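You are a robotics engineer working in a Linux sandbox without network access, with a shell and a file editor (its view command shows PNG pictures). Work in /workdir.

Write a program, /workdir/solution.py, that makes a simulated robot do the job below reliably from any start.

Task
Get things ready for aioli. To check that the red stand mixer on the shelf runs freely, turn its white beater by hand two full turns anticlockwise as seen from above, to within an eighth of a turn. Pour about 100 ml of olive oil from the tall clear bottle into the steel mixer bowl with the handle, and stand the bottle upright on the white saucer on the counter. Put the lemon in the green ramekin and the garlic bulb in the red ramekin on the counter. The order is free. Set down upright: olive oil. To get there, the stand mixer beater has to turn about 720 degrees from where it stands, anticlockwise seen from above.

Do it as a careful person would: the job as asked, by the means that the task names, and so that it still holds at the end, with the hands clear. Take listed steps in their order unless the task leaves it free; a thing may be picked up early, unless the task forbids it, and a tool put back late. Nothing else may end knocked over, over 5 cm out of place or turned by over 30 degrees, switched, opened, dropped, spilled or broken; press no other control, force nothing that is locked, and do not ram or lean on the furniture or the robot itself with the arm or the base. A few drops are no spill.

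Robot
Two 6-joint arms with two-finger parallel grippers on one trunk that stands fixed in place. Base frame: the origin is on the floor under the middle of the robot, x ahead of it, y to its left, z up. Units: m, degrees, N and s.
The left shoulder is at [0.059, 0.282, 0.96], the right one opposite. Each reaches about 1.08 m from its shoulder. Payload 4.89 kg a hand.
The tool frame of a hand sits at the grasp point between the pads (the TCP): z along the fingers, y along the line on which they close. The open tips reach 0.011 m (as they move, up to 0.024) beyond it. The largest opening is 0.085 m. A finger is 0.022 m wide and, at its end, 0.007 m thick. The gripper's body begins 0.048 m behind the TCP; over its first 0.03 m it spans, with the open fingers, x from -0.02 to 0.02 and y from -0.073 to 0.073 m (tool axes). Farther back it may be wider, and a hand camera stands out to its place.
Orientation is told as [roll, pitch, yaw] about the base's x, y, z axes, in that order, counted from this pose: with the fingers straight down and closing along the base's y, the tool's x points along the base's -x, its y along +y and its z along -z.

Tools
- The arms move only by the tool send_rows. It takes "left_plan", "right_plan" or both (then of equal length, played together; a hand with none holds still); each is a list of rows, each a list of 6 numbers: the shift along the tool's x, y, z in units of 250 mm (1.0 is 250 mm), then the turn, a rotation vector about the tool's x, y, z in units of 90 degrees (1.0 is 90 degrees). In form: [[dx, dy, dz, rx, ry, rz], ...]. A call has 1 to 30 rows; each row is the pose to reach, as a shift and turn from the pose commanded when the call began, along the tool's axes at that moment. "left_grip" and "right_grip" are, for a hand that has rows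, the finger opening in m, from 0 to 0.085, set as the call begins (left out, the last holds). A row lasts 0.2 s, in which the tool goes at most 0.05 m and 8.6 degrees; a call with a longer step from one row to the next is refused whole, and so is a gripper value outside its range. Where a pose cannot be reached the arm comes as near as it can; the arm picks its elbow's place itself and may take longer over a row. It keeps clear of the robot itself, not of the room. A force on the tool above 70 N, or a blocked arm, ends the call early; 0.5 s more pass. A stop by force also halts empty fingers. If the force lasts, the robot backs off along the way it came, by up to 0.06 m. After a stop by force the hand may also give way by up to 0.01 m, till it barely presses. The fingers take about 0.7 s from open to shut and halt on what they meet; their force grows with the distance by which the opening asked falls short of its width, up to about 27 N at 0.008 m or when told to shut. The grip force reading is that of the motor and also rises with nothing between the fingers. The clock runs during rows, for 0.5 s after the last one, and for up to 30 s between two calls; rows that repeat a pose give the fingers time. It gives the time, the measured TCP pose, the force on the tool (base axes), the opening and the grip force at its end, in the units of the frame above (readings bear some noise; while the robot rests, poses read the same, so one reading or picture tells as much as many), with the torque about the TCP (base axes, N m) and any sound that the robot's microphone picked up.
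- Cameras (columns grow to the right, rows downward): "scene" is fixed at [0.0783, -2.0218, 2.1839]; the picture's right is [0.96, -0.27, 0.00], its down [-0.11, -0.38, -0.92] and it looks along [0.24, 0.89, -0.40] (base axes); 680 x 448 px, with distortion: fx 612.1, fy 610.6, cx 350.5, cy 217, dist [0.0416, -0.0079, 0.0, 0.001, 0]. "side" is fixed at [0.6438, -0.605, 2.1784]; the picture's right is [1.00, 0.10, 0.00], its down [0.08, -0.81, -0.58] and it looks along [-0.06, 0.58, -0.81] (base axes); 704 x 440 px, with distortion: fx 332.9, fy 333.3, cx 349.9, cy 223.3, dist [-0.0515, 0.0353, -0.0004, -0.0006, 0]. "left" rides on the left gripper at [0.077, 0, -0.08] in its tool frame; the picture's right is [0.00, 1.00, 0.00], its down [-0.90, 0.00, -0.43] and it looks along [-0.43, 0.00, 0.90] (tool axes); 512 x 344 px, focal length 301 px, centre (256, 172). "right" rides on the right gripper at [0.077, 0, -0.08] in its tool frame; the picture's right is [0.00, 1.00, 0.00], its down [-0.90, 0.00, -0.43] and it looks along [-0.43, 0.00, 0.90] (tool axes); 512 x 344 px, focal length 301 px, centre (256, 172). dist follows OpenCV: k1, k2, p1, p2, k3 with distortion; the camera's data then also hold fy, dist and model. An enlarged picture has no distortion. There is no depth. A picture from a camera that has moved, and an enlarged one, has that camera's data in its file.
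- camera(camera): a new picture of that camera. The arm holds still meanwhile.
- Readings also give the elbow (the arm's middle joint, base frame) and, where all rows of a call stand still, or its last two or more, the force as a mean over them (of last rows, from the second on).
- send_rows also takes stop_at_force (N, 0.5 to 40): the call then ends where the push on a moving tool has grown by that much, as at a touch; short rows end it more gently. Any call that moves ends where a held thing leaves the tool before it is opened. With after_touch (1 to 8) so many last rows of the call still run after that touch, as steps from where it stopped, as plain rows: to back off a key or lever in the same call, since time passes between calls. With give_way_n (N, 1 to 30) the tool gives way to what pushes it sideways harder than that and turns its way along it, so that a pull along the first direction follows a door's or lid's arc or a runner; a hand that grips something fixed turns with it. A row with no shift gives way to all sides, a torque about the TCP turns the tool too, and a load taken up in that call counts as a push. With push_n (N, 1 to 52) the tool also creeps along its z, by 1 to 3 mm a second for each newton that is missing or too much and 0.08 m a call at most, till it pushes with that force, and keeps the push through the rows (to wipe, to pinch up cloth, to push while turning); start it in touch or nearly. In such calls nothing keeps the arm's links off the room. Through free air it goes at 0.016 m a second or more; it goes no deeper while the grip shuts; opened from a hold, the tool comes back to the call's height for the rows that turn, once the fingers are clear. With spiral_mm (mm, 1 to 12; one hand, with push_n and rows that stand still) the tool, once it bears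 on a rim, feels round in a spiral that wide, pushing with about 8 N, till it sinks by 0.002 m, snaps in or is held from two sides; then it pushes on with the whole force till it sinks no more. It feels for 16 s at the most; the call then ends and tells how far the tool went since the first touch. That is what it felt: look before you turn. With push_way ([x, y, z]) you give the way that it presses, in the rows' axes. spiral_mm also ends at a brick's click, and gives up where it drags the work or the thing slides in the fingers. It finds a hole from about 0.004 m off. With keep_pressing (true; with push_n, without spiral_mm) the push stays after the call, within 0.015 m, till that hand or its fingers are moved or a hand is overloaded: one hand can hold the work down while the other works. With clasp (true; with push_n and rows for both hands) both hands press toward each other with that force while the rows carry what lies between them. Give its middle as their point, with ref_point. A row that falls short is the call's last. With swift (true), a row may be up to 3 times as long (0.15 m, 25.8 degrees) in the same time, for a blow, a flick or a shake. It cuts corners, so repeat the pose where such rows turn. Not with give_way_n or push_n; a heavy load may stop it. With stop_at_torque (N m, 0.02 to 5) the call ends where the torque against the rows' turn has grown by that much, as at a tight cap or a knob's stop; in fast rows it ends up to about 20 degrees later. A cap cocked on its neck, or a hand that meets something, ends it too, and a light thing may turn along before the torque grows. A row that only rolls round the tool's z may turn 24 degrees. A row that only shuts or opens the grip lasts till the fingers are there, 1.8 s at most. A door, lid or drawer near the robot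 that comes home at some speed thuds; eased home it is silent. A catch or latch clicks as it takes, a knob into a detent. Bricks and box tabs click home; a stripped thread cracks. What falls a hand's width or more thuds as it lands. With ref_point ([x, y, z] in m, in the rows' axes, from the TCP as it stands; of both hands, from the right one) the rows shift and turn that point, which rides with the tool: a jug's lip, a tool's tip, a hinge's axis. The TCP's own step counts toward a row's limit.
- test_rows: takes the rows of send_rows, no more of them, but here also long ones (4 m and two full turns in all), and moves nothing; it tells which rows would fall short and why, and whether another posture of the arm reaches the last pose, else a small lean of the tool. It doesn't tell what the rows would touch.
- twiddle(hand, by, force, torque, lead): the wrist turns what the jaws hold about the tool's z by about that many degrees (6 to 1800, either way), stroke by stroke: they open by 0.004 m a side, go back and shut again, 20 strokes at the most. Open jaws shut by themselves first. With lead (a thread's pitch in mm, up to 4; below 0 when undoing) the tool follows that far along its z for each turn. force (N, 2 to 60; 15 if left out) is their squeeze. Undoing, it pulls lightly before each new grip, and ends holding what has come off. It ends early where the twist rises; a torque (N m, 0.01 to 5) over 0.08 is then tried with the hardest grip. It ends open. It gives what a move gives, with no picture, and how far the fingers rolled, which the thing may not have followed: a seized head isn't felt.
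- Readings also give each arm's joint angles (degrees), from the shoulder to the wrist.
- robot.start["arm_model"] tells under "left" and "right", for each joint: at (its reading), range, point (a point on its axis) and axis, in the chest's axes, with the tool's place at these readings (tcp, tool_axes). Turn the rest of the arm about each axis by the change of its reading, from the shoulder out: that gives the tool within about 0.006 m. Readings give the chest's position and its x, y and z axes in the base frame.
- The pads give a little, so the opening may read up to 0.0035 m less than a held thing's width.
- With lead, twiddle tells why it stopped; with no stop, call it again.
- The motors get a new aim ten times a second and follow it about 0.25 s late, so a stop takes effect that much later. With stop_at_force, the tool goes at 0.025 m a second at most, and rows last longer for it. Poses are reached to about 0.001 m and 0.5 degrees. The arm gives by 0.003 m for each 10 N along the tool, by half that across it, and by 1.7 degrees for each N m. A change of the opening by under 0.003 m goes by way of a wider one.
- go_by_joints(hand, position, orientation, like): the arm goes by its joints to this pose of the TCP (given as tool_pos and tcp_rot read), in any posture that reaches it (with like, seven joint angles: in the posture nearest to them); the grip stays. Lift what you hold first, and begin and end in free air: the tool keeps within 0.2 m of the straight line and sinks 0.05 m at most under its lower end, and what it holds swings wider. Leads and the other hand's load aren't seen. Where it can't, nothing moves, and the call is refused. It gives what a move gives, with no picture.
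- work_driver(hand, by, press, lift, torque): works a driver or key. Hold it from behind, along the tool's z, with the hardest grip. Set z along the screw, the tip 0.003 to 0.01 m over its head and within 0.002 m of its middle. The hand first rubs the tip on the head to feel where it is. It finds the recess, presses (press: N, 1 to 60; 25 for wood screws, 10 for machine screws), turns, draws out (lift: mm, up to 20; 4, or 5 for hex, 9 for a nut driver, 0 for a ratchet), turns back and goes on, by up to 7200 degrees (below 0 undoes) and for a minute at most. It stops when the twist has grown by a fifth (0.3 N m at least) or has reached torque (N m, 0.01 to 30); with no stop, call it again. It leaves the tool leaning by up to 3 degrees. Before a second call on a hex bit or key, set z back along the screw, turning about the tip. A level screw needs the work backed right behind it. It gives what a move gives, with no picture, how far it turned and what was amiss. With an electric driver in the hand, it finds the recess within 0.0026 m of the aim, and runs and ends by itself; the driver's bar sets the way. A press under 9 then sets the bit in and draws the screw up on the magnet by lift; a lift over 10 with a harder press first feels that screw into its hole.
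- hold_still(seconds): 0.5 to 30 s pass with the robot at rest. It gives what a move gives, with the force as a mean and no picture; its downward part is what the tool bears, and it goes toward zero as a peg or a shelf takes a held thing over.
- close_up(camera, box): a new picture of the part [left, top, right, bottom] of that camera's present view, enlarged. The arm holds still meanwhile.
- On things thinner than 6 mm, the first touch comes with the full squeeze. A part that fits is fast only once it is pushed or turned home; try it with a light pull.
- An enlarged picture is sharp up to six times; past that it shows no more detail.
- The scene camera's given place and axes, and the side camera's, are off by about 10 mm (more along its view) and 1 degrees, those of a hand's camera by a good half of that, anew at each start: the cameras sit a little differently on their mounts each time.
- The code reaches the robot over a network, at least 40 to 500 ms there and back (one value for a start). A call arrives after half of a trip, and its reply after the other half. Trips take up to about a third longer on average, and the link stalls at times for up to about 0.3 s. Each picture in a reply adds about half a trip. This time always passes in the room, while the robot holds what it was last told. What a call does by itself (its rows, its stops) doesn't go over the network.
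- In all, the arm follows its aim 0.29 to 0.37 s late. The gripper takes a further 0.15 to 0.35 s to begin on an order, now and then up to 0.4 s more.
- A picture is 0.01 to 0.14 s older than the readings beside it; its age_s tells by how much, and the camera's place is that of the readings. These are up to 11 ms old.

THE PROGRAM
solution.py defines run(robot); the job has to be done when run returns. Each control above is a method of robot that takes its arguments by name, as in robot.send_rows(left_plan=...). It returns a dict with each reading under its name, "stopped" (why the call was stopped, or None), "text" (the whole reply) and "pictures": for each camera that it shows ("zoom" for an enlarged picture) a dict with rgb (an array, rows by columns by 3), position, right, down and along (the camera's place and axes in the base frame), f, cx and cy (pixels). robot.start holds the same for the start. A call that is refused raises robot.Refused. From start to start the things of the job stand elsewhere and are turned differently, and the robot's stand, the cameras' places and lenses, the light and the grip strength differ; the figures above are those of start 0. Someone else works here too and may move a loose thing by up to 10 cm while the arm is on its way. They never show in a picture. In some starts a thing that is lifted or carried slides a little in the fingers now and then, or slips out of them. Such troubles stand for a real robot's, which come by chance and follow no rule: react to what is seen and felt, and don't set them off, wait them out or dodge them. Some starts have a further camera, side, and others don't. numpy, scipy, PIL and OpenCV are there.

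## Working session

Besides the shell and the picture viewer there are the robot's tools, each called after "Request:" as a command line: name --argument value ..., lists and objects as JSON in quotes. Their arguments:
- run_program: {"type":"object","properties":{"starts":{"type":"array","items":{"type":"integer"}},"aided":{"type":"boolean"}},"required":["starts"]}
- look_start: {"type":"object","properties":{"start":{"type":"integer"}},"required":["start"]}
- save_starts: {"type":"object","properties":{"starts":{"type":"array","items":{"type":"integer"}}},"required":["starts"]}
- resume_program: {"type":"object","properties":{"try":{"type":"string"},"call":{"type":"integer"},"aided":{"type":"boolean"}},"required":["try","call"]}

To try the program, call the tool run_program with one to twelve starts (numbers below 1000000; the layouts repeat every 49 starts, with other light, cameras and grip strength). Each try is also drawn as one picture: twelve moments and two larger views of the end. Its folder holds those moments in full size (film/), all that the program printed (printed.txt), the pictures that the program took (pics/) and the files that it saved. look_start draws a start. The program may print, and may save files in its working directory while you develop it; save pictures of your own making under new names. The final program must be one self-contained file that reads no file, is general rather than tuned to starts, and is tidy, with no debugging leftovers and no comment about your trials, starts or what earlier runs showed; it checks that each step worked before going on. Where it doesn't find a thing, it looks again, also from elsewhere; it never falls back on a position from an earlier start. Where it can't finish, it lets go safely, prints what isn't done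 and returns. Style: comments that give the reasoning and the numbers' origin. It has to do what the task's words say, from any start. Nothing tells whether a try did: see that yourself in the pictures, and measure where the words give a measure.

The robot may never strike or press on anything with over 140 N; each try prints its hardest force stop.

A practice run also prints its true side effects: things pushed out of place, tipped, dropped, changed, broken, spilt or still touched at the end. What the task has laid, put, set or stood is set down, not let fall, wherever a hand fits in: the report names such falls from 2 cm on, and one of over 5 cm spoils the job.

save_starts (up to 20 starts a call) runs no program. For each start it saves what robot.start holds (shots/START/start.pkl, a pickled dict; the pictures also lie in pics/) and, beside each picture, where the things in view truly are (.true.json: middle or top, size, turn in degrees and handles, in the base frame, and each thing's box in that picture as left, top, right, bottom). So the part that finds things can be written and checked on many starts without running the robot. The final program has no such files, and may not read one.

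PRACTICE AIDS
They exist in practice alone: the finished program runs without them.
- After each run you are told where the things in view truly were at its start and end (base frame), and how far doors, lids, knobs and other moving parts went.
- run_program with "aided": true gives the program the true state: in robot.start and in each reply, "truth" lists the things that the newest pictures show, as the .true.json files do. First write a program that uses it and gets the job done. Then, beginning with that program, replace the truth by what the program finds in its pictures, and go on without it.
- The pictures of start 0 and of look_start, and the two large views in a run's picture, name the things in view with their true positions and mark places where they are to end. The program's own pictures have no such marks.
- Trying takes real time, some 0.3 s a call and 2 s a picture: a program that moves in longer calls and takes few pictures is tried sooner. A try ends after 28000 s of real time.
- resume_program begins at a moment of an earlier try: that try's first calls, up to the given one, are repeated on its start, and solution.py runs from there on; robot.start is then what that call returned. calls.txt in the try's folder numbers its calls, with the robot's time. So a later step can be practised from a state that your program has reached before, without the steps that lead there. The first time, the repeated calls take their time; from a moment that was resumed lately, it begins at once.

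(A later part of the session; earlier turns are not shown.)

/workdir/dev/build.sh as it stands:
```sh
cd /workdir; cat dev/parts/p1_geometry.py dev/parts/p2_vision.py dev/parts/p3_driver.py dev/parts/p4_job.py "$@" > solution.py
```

Request:
run_program --starts '[23,72,121,170,219,268]' --aided true

```text
start 23: the program ran to its end; ended at 113 s after 43 calls; force stops 0; side effects: mixer bowl is still touched; picture: runs/025_start23/film.png
truly, at the start (base frame, m): stand mixer beater middle [0.75, 0.27, 1.526], turned to 0.0 degrees (shut 0.0, open 180.0); olive oil bottle middle [0.369, 0.222, 1.022], turned -84.0 degrees; mixer bowl middle [0.414, 0.405, 0.951], turned 83.0 degrees; saucer middle [0.46, -0.08, 0.882], turned -90.0 degrees; lemon middle [0.371, -0.359, 0.898], turned 131.0 degrees; ramekin middle [0.769, -0.082, 0.896], turned 169.0 degrees; garlic bulb middle [0.445, 0.067, 0.896], turned -138.0 degrees; ramekin middle [0.941, -0.107, 0.896], turned 87.0 degrees; corner cupboard drawer middle [0.592, 0.271, 0.717], slid to 0.0 (shut 0.0, open 0.47); drinking water tap spout middle [0.66, 0.135, 1.039], turned to 0.0 degrees (shut 0.0, open 60.0); drinking water tap lever middle [0.704, 0.075, 0.939], turned to 0.0 degrees (shut 0.0, open 40.0)
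truly, at the end (base frame, m): stand mixer beater middle [0.75, 0.27, 1.526], turned to 0.0 degrees (shut 0.0, open 180.0); olive oil bottle middle [0.369, 0.222, 1.022], turned -84.0 degrees; mixer bowl middle [0.396, 0.384, 0.947], turned 83.0 degrees; saucer middle [0.46, -0.08, 0.882], turned -90.0 degrees; lemon middle [0.371, -0.359, 0.898], turned 131.0 degrees; ramekin middle [0.769, -0.082, 0.896], turned 169.0 degrees; garlic bulb middle [0.445, 0.067, 0.896], turned -138.0 degrees; ramekin middle [0.941, -0.107, 0.896], turned 87.0 degrees; drinking water tap spout middle [0.66, 0.135, 1.039], turned to 0.0 degrees (shut 0.0, open 60.0); corner cupboard drawer middle [0.592, 0.271, 0.717], slid to 0.0 (shut 0.0, open 0.47); drinking water tap lever middle [0.704, 0.075, 0.939], turned to 0.0 degrees (shut 0.0, open 40.0)
truly, parts that move: stand mixer beater turns from 0 (shut) to 180 (open) degrees: 0 at the start, 0 to 0 on the way, 0 at the end; corner cupboard drawer slides from 0 (shut) to 470 (open) mm: 0 at the start, 0 to 0 on the way, 0 at the end; drinking water tap spout turns from 0 (shut) to 60 (open) degrees: 0 at the start, 0 to 0 on the way, 0 at the end; drinking water tap lever turns from 0 (shut) to 40 (open) degrees: 0 at the start, 0 to 0 on the way, 0 at the end
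variant 54 0.085 4
2 19.1 [0.3258, 0.2821, 0.9656] [-4.5, 2.2, -0.2] 0.0573 [2.5, 0.7, 3.12] [0.13, -0.64, -0.09]  [([0.415, 0.407, 0.947], 3)]
5 38.1 [0.3254, 0.2805, 0.9723] [-8.6, 5.2, -0.6] 0.0654 [1.37, 1.3, 5.4] [0.59, -1.01, 0.01]  [([0.416, 0.408, 0.947], 3)]
8 57.2 [0.3254, 0.279, 0.9838] [-12.5, 7.6, -1.2] 0.0696 [0.64, 0.19, 10.03] [1.28, -1.4, -0.22]  [([0.416, 0.406, 0.947], 5)]
11 76.4 [0.3265, 0.2798, 0.999] [-16.1, 10.8, -1.7] 0.068 [2.97, 3.58, 11.92] [2.12, -1.62, -0.01]  [([0.414, 0.403, 0.948], 11)]
14 95.5 [0.3294, 0.2837, 1.0151] [-20.8, 13.9, -2.4] 0.0664 [3.41, 4.74, 12.75] [2.17, -1.61, 0.04]  [([0.414, 0.4, 0.949], 17)]
no room
still 113.1 [0.3179, 0.2796, 1.0366] [-28.7, 19.2, -5.0] 0.0656 [0.95, 0.91, -1.28] [0.01, -0.22, -0.1]  [([0.396, 0.384, 0.947], 27)]

start 72: the program ran to its end; ended at 112 s after 43 calls; force stops 0; side effects: mixer bowl is still touched; picture: runs/025_start72/film.png
truly, at the start (base frame, m): stand mixer beater middle [0.75, 0.27, 1.526], turned to 0.0 degrees (shut 0.0, open 180.0); olive oil bottle middle [0.369, 0.222, 1.022], turned -84.0 degrees; mixer bowl middle [0.414, 0.405, 0.951], turned 83.0 degrees; saucer middle [0.46, -0.08, 0.882], turned -90.0 degrees; lemon middle [0.371, -0.359, 0.898], turned 131.0 degrees; ramekin middle [0.769, -0.082, 0.896], turned 169.0 degrees; garlic bulb middle [0.445, 0.067, 0.896], turned -138.0 degrees; ramekin middle [0.941, -0.107, 0.896], turned 87.0 degrees; corner cupboard drawer middle [0.592, 0.271, 0.717], slid to 0.0 (shut 0.0, open 0.47); drinking water tap spout middle [0.66, 0.135, 1.039], turned to 0.0 degrees (shut 0.0, open 60.0); drinking water tap lever middle [0.704, 0.075, 0.939], turned to 0.0 degrees (shut 0.0, open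 40.0)
truly, at the end (base frame, m): stand mixer beater middle [0.75, 0.27, 1.526], turned to 0.0 degrees (shut 0.0, open 180.0); olive oil bottle middle [0.369, 0.222, 1.022], turned -84.0 degrees; mixer bowl middle [0.391, 0.38, 0.947], turned 83.0 degrees; saucer middle [0.46, -0.08, 0.882], turned -90.0 degrees; lemon middle [0.371, -0.359, 0.898], turned 131.0 degrees; ramekin middle [0.769, -0.082, 0.896], turned 169.0 degrees; garlic bulb middle [0.445, 0.067, 0.896], turned -138.0 degrees; ramekin middle [0.941, -0.107, 0.896], turned 87.0 degrees; drinking water tap spout middle [0.66, 0.135, 1.039], turned to 0.0 degrees (shut 0.0, open 60.0); corner cupboard drawer middle [0.592, 0.271, 0.717], slid to 0.0 (shut 0.0, open 0.47)
truly, parts that move: stand mixer beater turns from 0 (shut) to 180 (open) degrees: 0 at the start, 0 to 0 on the way, 0 at the end; corner cupboard drawer slides from 0 (shut) to 470 (open) mm: 0 at the start, 0 to 0 on the way, 0 at the end; drinking water tap spout turns from 0 (shut) to 60 (open) degrees: 0 at the start, 0 to 0 on the way, 0 at the end; drinking water tap lever turns from 0 (shut) to 40 (open) degrees: 0 at the start, 0 to 0 on the way, 0 at the end
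variant 54 0.0 4
2 18.8 [0.3258, 0.283, 0.9662] [-4.2, 1.8, 0.1] 0.054 [0.25, 0.65, 7.24] [0.43, -0.98, 0.07]  [([0.413, 0.406, 0.946], 2)]
5 37.8 [0.3257, 0.2826, 0.9747] [-7.9, 5.0, -0.1] 0.0594 [-1.3, 0.6, 9.39] [1.2, -1.15, 0.24]  [([0.414, 0.407, 0.946], 3)]
8 56.7 [0.3253, 0.2838, 0.9859] [-12.2, 8.1, -0.7] 0.0647 [0.54, 2.12, 9.68] [1.5, -1.28, 0.19]  [([0.414, 0.409, 0.947], 6)]
11 75.7 [0.3238, 0.2829, 0.9998] [-16.4, 10.6, -2.1] 0.0663 [1.83, 1.05, 12.06] [1.65, -1.54, -0.09]  [([0.413, 0.404, 0.948], 11)]
14 94.7 [0.327, 0.2838, 1.018] [-22.0, 14.2, -3.2] 0.0656 [3.37, 1.14, 16.0] [3.42, -3.8, -0.52]  [([0.412, 0.397, 0.949], 18)]
no room
still 112.2 [0.3138, 0.2779, 1.0374] [-29.0, 19.5, -5.1] 0.0645 [0.21, -0.15, -1.83] [0.2, 0.16, 0.09]  [([0.391, 0.381, 0.947], 27)]

start 121: the program ran to its end; ended at 195 s after 67 calls; force stops 0; side effects: mixer bowl tipped; mixer bowl was pushed out of place; mixer bowl is still touched; picture: runs/025_start121/film.png
truly, at the start (base frame, m): stand mixer beater middle [0.75, 0.27, 1.526], turned to 0.0 degrees (shut 0.0, open 180.0); olive oil bottle middle [0.369, 0.222, 1.022], turned -84.0 degrees; mixer bowl middle [0.414, 0.405, 0.951], turned 83.0 degrees; saucer middle [0.46, -0.08, 0.882], turned -90.0 degrees; lemon middle [0.371, -0.359, 0.898], turned 131.0 degrees; ramekin middle [0.769, -0.082, 0.896], turned 169.0 degrees; garlic bulb middle [0.445, 0.067, 0.896], turned -138.0 degrees; ramekin middle [0.941, -0.107, 0.896], turned 87.0 degrees; corner cupboard drawer middle [0.592, 0.271, 0.717], slid to 0.0 (shut 0.0, open 0.47); drinking water tap spout middle [0.66, 0.135, 1.039], turned to 0.0 degrees (shut 0.0, open 60.0); drinking water tap lever middle [0.704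, 0.075, 0.939], turned to 0.0 degrees (shut 0.0, open 40.0)
truly, at the end (base frame, m): stand mixer beater middle [0.75, 0.27, 1.526], turned to 0.0 degrees (shut 0.0, open 180.0); olive oil bottle middle [0.371, 0.222, 1.022], turned -87.0 degrees; mixer bowl middle [0.361, 0.376, 0.95], turned 92.0 degrees; saucer middle [0.46, -0.08, 0.882], turned -90.0 degrees; lemon middle [0.371, -0.359, 0.898], turned 131.0 degrees; ramekin middle [0.769, -0.082, 0.896], turned 169.0 degrees; garlic bulb middle [0.445, 0.067, 0.896], turned -138.0 degrees; ramekin middle [0.941, -0.107, 0.896], turned 87.0 degrees; drinking water tap spout middle [0.66, 0.135, 1.039], turned to 0.0 degrees (shut 0.0, open 60.0); corner cupboard drawer middle [0.592, 0.271, 0.717], slid to 0.0 (shut 0.0, open 0.47)
truly, parts that move: stand mixer beater turns from 0 (shut) to 180 (open) degrees: 0 at the start, 0 to 0 on the way, 0 at the end; corner cupboard drawer slides from 0 (shut) to 470 (open) mm: 0 at the start, 0 to 0 on the way, 0 at the end; drinking water tap spout turns from 0 (shut) to 60 (open) degrees: 0 at the start, 0 to 0 on the way, 0 at the end; drinking water tap lever turns from 0 (shut) to 40 (open) degrees: 0 at the start, 0 to 0 on the way, 0 at the end
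variant 25 0.085 4
2 20.4 [0.3245, 0.282, 0.9655] [-2.6, 4.0, -0.9] 0.0582 [2.15, -1.4, 4.06] [0.01, -0.76, -0.34]  [([0.415, 0.407, 0.95], 5)]
5 41.3 [0.3232, 0.2786, 0.9722] [-4.8, 9.0, -1.1] 0.0677 [0.71, -1.55, 6.52] [0.28, -0.94, -0.29]  [([0.415, 0.408, 0.951], 8)]
8 62.2 [0.3224, 0.2777, 0.9821] [-6.1, 13.0, -1.3] 0.0696 [1.97, -0.6, 10.64] [1.03, -1.73, -0.46]  [([0.413, 0.406, 0.951], 10)]
11 83.2 [0.3226, 0.2787, 0.9962] [-8.2, 18.2, -1.9] 0.0677 [2.94, 1.86, 11.51] [1.32, -1.82, -0.28]  [([0.41, 0.404, 0.951], 14)]
14 104.2 [0.3235, 0.2792, 1.0114] [-11.2, 23.4, -3.0] 0.067 [3.89, 0.43, 11.94] [1.33, -1.94, -0.45]  [([0.406, 0.4, 0.952], 19)]
17 125.1 [0.3274, 0.2799, 1.0254] [-14.4, 29.0, -3.9] 0.0651 [4.23, 3.1, 11.46] [1.19, -1.59, -0.31]  [([0.402, 0.396, 0.951], 25)]
20 146.2 [0.331, 0.2826, 1.0384] [-18.3, 35.3, -5.7] 0.063 [4.21, 4.2, 9.13] [1.52, -1.72, -0.26]  [([0.395, 0.393, 0.949], 32)]
23 167.1 [0.3325, 0.2868, 1.0488] [-22.7, 41.1, -8.4] 0.0606 [2.18, 3.88, 6.24] [0.95, -0.66, -0.14]  [([0.386, 0.39, 0.946], 39)]
26 188.1 [0.3362, 0.2898, 1.0567] [-27.3, 45.6, -11.5] 0.0592 [2.92, 1.56, 5.52] [1.05, -1.01, -0.2]  [([0.38, 0.386, 0.945], 45)]
no room
still 194.3 [0.3224, 0.2856, 1.0684] [-31.6, 47.1, -14.2] 0.0584 [-0.15, 0.07, -5.85] [-0.43, 0.24, 0.05]  [([0.361, 0.376, 0.95], 48)]

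start 170: the program ran to its end; ended at 117 s after 41 calls; force stops 0; side effects: mixer bowl is still touched; picture: runs/025_start170/film.png
truly, at the start (base frame, m): stand mixer beater middle [0.75, 0.27, 1.526], turned to 0.0 degrees (shut 0.0, open 180.0); olive oil bottle middle [0.369, 0.222, 1.022], turned -84.0 degrees; mixer bowl middle [0.414, 0.405, 0.951], turned 83.0 degrees; saucer middle [0.46, -0.08, 0.882], turned -90.0 degrees; lemon middle [0.371, -0.359, 0.898], turned 131.0 degrees; ramekin middle [0.769, -0.082, 0.896], turned 169.0 degrees; garlic bulb middle [0.445, 0.067, 0.896], turned -138.0 degrees; ramekin middle [0.941, -0.107, 0.896], turned 87.0 degrees; corner cupboard drawer middle [0.592, 0.271, 0.717], slid to 0.0 (shut 0.0, open 0.47); drinking water tap spout middle [0.66, 0.135, 1.039], turned to 0.0 degrees (shut 0.0, open 60.0); drinking water tap lever middle [0.704, 0.075, 0.939], turned to 0.0 degrees (shut 0.0, open 40.0)
truly, at the end (base frame, m): stand mixer beater middle [0.75, 0.27, 1.526], turned to 0.0 degrees (shut 0.0, open 180.0); olive oil bottle middle [0.369, 0.222, 1.022], turned -84.0 degrees; mixer bowl middle [0.403, 0.385, 0.947], turned 81.0 degrees; saucer middle [0.46, -0.08, 0.882], turned -90.0 degrees; lemon middle [0.371, -0.359, 0.898], turned 131.0 degrees; ramekin middle [0.769, -0.082, 0.896], turned 169.0 degrees; garlic bulb middle [0.445, 0.067, 0.896], turned -138.0 degrees; ramekin middle [0.941, -0.107, 0.896], turned 87.0 degrees; drinking water tap spout middle [0.66, 0.135, 1.039], turned to 0.0 degrees (shut 0.0, open 60.0); corner cupboard drawer middle [0.592, 0.271, 0.717], slid to 0.0 (shut 0.0, open 0.47); drinking water tap lever middle [0.704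, 0.075, 0.939], turned to 0.0 degrees (shut 0.0, open 40.0)
truly, parts that move: stand mixer beater turns from 0 (shut) to 180 (open) degrees: 0 at the start, 0 to 0 on the way, 0 at the end; corner cupboard drawer slides from 0 (shut) to 470 (open) mm: 0 at the start, 0 to 0 on the way, 0 at the end; drinking water tap spout turns from 0 (shut) to 60 (open) degrees: 0 at the start, 0 to 0 on the way, 0 at the end; drinking water tap lever turns from 0 (shut) to 40 (open) degrees: 0 at the start, 0 to 0 on the way, 0 at the end
variant 80 0.085 4
2 20.2 [0.3249, 0.2804, 0.9651] [-6.2, 0.8, 0.1] 0.0586 [-1.19, -0.22, 2.76] [-0.16, -0.09, 0.05]  [([0.414, 0.406, 0.946], 1)]
5 41.0 [0.323, 0.2768, 0.9692] [-10.6, 2.1, 0.3] 0.0677 [-0.1, 2.49, 2.41] [0.74, 0.03, 0.2]  [([0.413, 0.406, 0.946], 1)]
8 61.8 [0.325, 0.2769, 0.9788] [-14.8, 1.2, -0.1] 0.0699 [1.46, 3.1, 7.51] [1.5, -0.69, 0.01]  [([0.417, 0.405, 0.947], 6)]
11 82.5 [0.325, 0.2798, 0.9943] [-20.0, 2.1, -0.1] 0.0678 [1.87, 5.18, 10.49] [2.09, -0.99, 0.21]  [([0.416, 0.402, 0.948], 12)]
14 103.3 [0.3271, 0.285, 1.0089] [-26.4, 2.7, -0.8] 0.0666 [2.65, 5.16, 10.69] [2.1, -1.45, 0.22]  [([0.419, 0.398, 0.948], 20)]
no room
still 116.4 [0.3136, 0.28, 1.0232] [-31.7, 5.6, -1.3] 0.0659 [0.41, 0.65, -2.08] [0.04, -0.05, -0.09]  [([0.403, 0.385, 0.947], 26)]

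start 219: the program ran to its end; ended at 128 s after 43 calls; force stops 0; side effects: mixer bowl was pushed out of place; mixer bowl is still touched; picture: runs/025_start219/film.png
truly, at the start (base frame, m): stand mixer beater middle [0.75, 0.27, 1.526], turned to 0.0 degrees (shut 0.0, open 180.0); olive oil bottle middle [0.369, 0.222, 1.022], turned -84.0 degrees; mixer bowl middle [0.414, 0.405, 0.951], turned 83.0 degrees; saucer middle [0.46, -0.08, 0.882], turned -90.0 degrees; lemon middle [0.371, -0.359, 0.898], turned 131.0 degrees; ramekin middle [0.769, -0.082, 0.896], turned 169.0 degrees; garlic bulb middle [0.445, 0.067, 0.896], turned -138.0 degrees; ramekin middle [0.941, -0.107, 0.896], turned 87.0 degrees; corner cupboard drawer middle [0.592, 0.271, 0.717], slid to 0.0 (shut 0.0, open 0.47); drinking water tap spout middle [0.66, 0.135, 1.039], turned to 0.0 degrees (shut 0.0, open 60.0); drinking water tap lever middle [0.704, 0.075, 0.939], turned to 0.0 degrees (shut 0.0, open 40.0)
truly, at the end (base frame, m): stand mixer beater middle [0.75, 0.27, 1.526], turned to 0.0 degrees (shut 0.0, open 180.0); olive oil bottle middle [0.369, 0.222, 1.022], turned -84.0 degrees; mixer bowl middle [0.387, 0.376, 0.952], turned 83.0 degrees; saucer middle [0.46, -0.08, 0.882], turned -90.0 degrees; lemon middle [0.371, -0.359, 0.898], turned 131.0 degrees; ramekin middle [0.769, -0.082, 0.896], turned 169.0 degrees; garlic bulb middle [0.445, 0.067, 0.896], turned -138.0 degrees; ramekin middle [0.941, -0.107, 0.896], turned 87.0 degrees; drinking water tap spout middle [0.66, 0.135, 1.039], turned to 0.0 degrees (shut 0.0, open 60.0); corner cupboard drawer middle [0.592, 0.271, 0.717], slid to 0.0 (shut 0.0, open 0.47)
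truly, parts that move: stand mixer beater turns from 0 (shut) to 180 (open) degrees: 0 at the start, 0 to 0 on the way, 0 at the end; corner cupboard drawer slides from 0 (shut) to 470 (open) mm: 0 at the start, 0 to 0 on the way, 0 at the end; drinking water tap spout turns from 0 (shut) to 60 (open) degrees: 0 at the start, 0 to 0 on the way, 0 at the end; drinking water tap lever turns from 0 (shut) to 40 (open) degrees: 0 at the start, 0 to 0 on the way, 0 at the end
variant 54 0.085 -2
2 20.8 [0.3241, 0.2812, 0.9684] [-5.4, 3.5, -0.3] 0.0592 [0.17, -0.17, -0.97] [-0.32, -0.07, -0.07]  [([0.413, 0.406, 0.947], 3)]
5 42.2 [0.3217, 0.2777, 0.9758] [-9.8, 6.5, -0.6] 0.0684 [-0.99, -0.33, 0.39] [-0.24, 0.3, 0.19]  [([0.412, 0.407, 0.947], 4)]
8 63.7 [0.3204, 0.2761, 0.9888] [-13.4, 8.9, -1.3] 0.0696 [0.57, 1.02, 4.85] [0.82, -0.86, -0.08]  [([0.41, 0.402, 0.948], 7)]
11 85.2 [0.3209, 0.2768, 1.0041] [-17.2, 12.2, -1.8] 0.0676 [1.76, 4.02, 6.19] [1.4, -0.92, 0.13]  [([0.407, 0.398, 0.948], 13)]
14 106.8 [0.3215, 0.2789, 1.0214] [-23.0, 15.2, -3.3] 0.0665 [2.16, 1.29, 7.18] [0.97, -0.92, -0.13]  [([0.405, 0.391, 0.948], 20)]
no room
still 127.3 [0.3104, 0.2749, 1.0443] [-29.6, 19.8, -5.4] 0.0649 [0.02, 0.28, -5.85] [-0.53, 0.41, -0.02]  [([0.387, 0.376, 0.952], 28)]

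start 268: the program ran to its end; ended at 207 s after 69 calls; force stops 1, the hardest at 70 N; side effects: mixer bowl tipped; mixer bowl was pushed out of place; mixer bowl is still touched; picture: runs/025_start268/film.png
truly, at the start (base frame, m): stand mixer beater middle [0.75, 0.27, 1.526], turned to 0.0 degrees (shut 0.0, open 180.0); olive oil bottle middle [0.369, 0.222, 1.022], turned -84.0 degrees; mixer bowl middle [0.414, 0.405, 0.951], turned 83.0 degrees; saucer middle [0.46, -0.08, 0.882], turned -90.0 degrees; lemon middle [0.371, -0.359, 0.898], turned 131.0 degrees; ramekin middle [0.769, -0.082, 0.896], turned 169.0 degrees; garlic bulb middle [0.445, 0.067, 0.896], turned -138.0 degrees; ramekin middle [0.941, -0.107, 0.896], turned 87.0 degrees; corner cupboard drawer middle [0.592, 0.271, 0.717], slid to 0.0 (shut 0.0, open 0.47); drinking water tap spout middle [0.66, 0.135, 1.039], turned to 0.0 degrees (shut 0.0, open 60.0); drinking water tap lever middle [0.704, 0.075, 0.939], turned to 0.0 degrees (shut 0.0, open 40.0)
truly, at the end (base frame, m): stand mixer beater middle [0.75, 0.27, 1.526], turned to 0.0 degrees (shut 0.0, open 180.0); olive oil bottle middle [0.371, 0.22, 1.022], turned -86.0 degrees; mixer bowl middle [0.315, 0.359, 0.961], turned 123.0 degrees; saucer middle [0.46, -0.08, 0.882], turned -90.0 degrees; lemon middle [0.371, -0.359, 0.898], turned 131.0 degrees; ramekin middle [0.769, -0.082, 0.896], turned 169.0 degrees; garlic bulb middle [0.445, 0.067, 0.896], turned -138.0 degrees; ramekin middle [0.941, -0.107, 0.896], turned 87.0 degrees; drinking water tap spout middle [0.66, 0.135, 1.039], turned to 0.0 degrees (shut 0.0, open 60.0)
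truly, parts that move: stand mixer beater turns from 0 (shut) to 180 (open) degrees: 0 at the start, 0 to 0 on the way, 0 at the end; corner cupboard drawer slides from 0 (shut) to 470 (open) mm: 0 at the start, 0 to 0 on the way, 0 at the end; drinking water tap spout turns from 0 (shut) to 60 (open) degrees: 0 at the start, 0 to 0 on the way, 0 at the end; drinking water tap lever turns from 0 (shut) to 40 (open) degrees: 0 at the start, 0 to 0 on the way, 0 at the end
variant 25 0.0 -2
2 20.9 [0.3244, 0.2834, 0.9685] [-2.6, 4.4, -0.5] 0.0542 [1.98, -1.19, 2.65] [-0.04, -0.6, -0.33]  [([0.413, 0.406, 0.949], 5)]
5 42.4 [0.3219, 0.2813, 0.9787] [-5.2, 9.7, -0.6] 0.0601 [2.29, 0.61, 0.9] [0.07, -0.49, -0.18]  [([0.41, 0.406, 0.95], 7)]
8 64.2 [0.3197, 0.279, 0.9894] [-7.3, 15.1, -1.2] 0.0652 [-0.54, -0.94, 3.94] [1.34, -1.74, -0.01]  [([0.408, 0.405, 0.951], 11)]
11 85.7 [0.3171, 0.2781, 1.0021] [-9.5, 19.6, -2.2] 0.0658 [1.13, 0.92, 5.69] [1.25, -1.28, 0.01]  [([0.403, 0.401, 0.951], 16)]
14 107.2 [0.3179, 0.2787, 1.0189] [-13.0, 25.7, -3.2] 0.0649 [1.39, 0.99, 6.27] [1.0, -1.79, -0.61]  [([0.396, 0.397, 0.951], 21)]
17 128.8 [0.3163, 0.2786, 1.0325] [-16.6, 31.5, -4.8] 0.0624 [0.51, 0.23, 5.12] [0.46, -0.58, -0.13]  [([0.387, 0.39, 0.95], 28)]
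20 150.4 [0.3149, 0.2785, 1.0453] [-21.3, 37.4, -7.1] 0.0591 [-0.73, 0.54, 1.68] [0.17, 0.0, 0.03]  [([0.374, 0.381, 0.947], 36)]
23 171.8 [0.3141, 0.2793, 1.0526] [-25.2, 42.1, -9.8] 0.0548 [0.7, 1.47, -1.62] [-0.03, -0.12, -0.02]  [([0.373, 0.372, 0.945], 38)]
26 193.3 [0.3139, 0.2797, 1.0606] [-30.1, 46.6, -13.3] 0.0506 [0.55, 0.26, -0.47] [0.14, -0.51, -0.12]  [([0.363, 0.362, 0.943], 44)]
stopped 200.1 [0.3152, 0.2796, 1.0662] [-29.6, 46.9, -13.1] 0.0321 None [0.05, 0.3, 0.19] stopped in row 20 (left hand): the force on the tool passed  [([0.331, 0.359, 0.946], 50)]
still 206.6 [0.3031, 0.2756, 1.0835] [-32.5, 48.0, -15.0] 0.0347 [-0.02, -0.15, -5.94] [-0.39, 0.08, -0.01]  [([0.315, 0.359, 0.961], 49)]
```

```bash
cd /workdir; sh dev/build.sh; md5sum solution.py
```

```text
11cc94e5cfda49992110078425d684f0  solution.py
```

```bash
cd /workdir; md5sum solution.py dev/final_a.py; grep -c "development" solution.py; tail -3 solution.py
```

```text
11cc94e5cfda49992110078425d684f0  solution.py
11cc94e5cfda49992110078425d684f0  dev/final_a.py
0
        print("Cannot go on:", trouble)
    for task in steps:
        print("Not done:", task)
```

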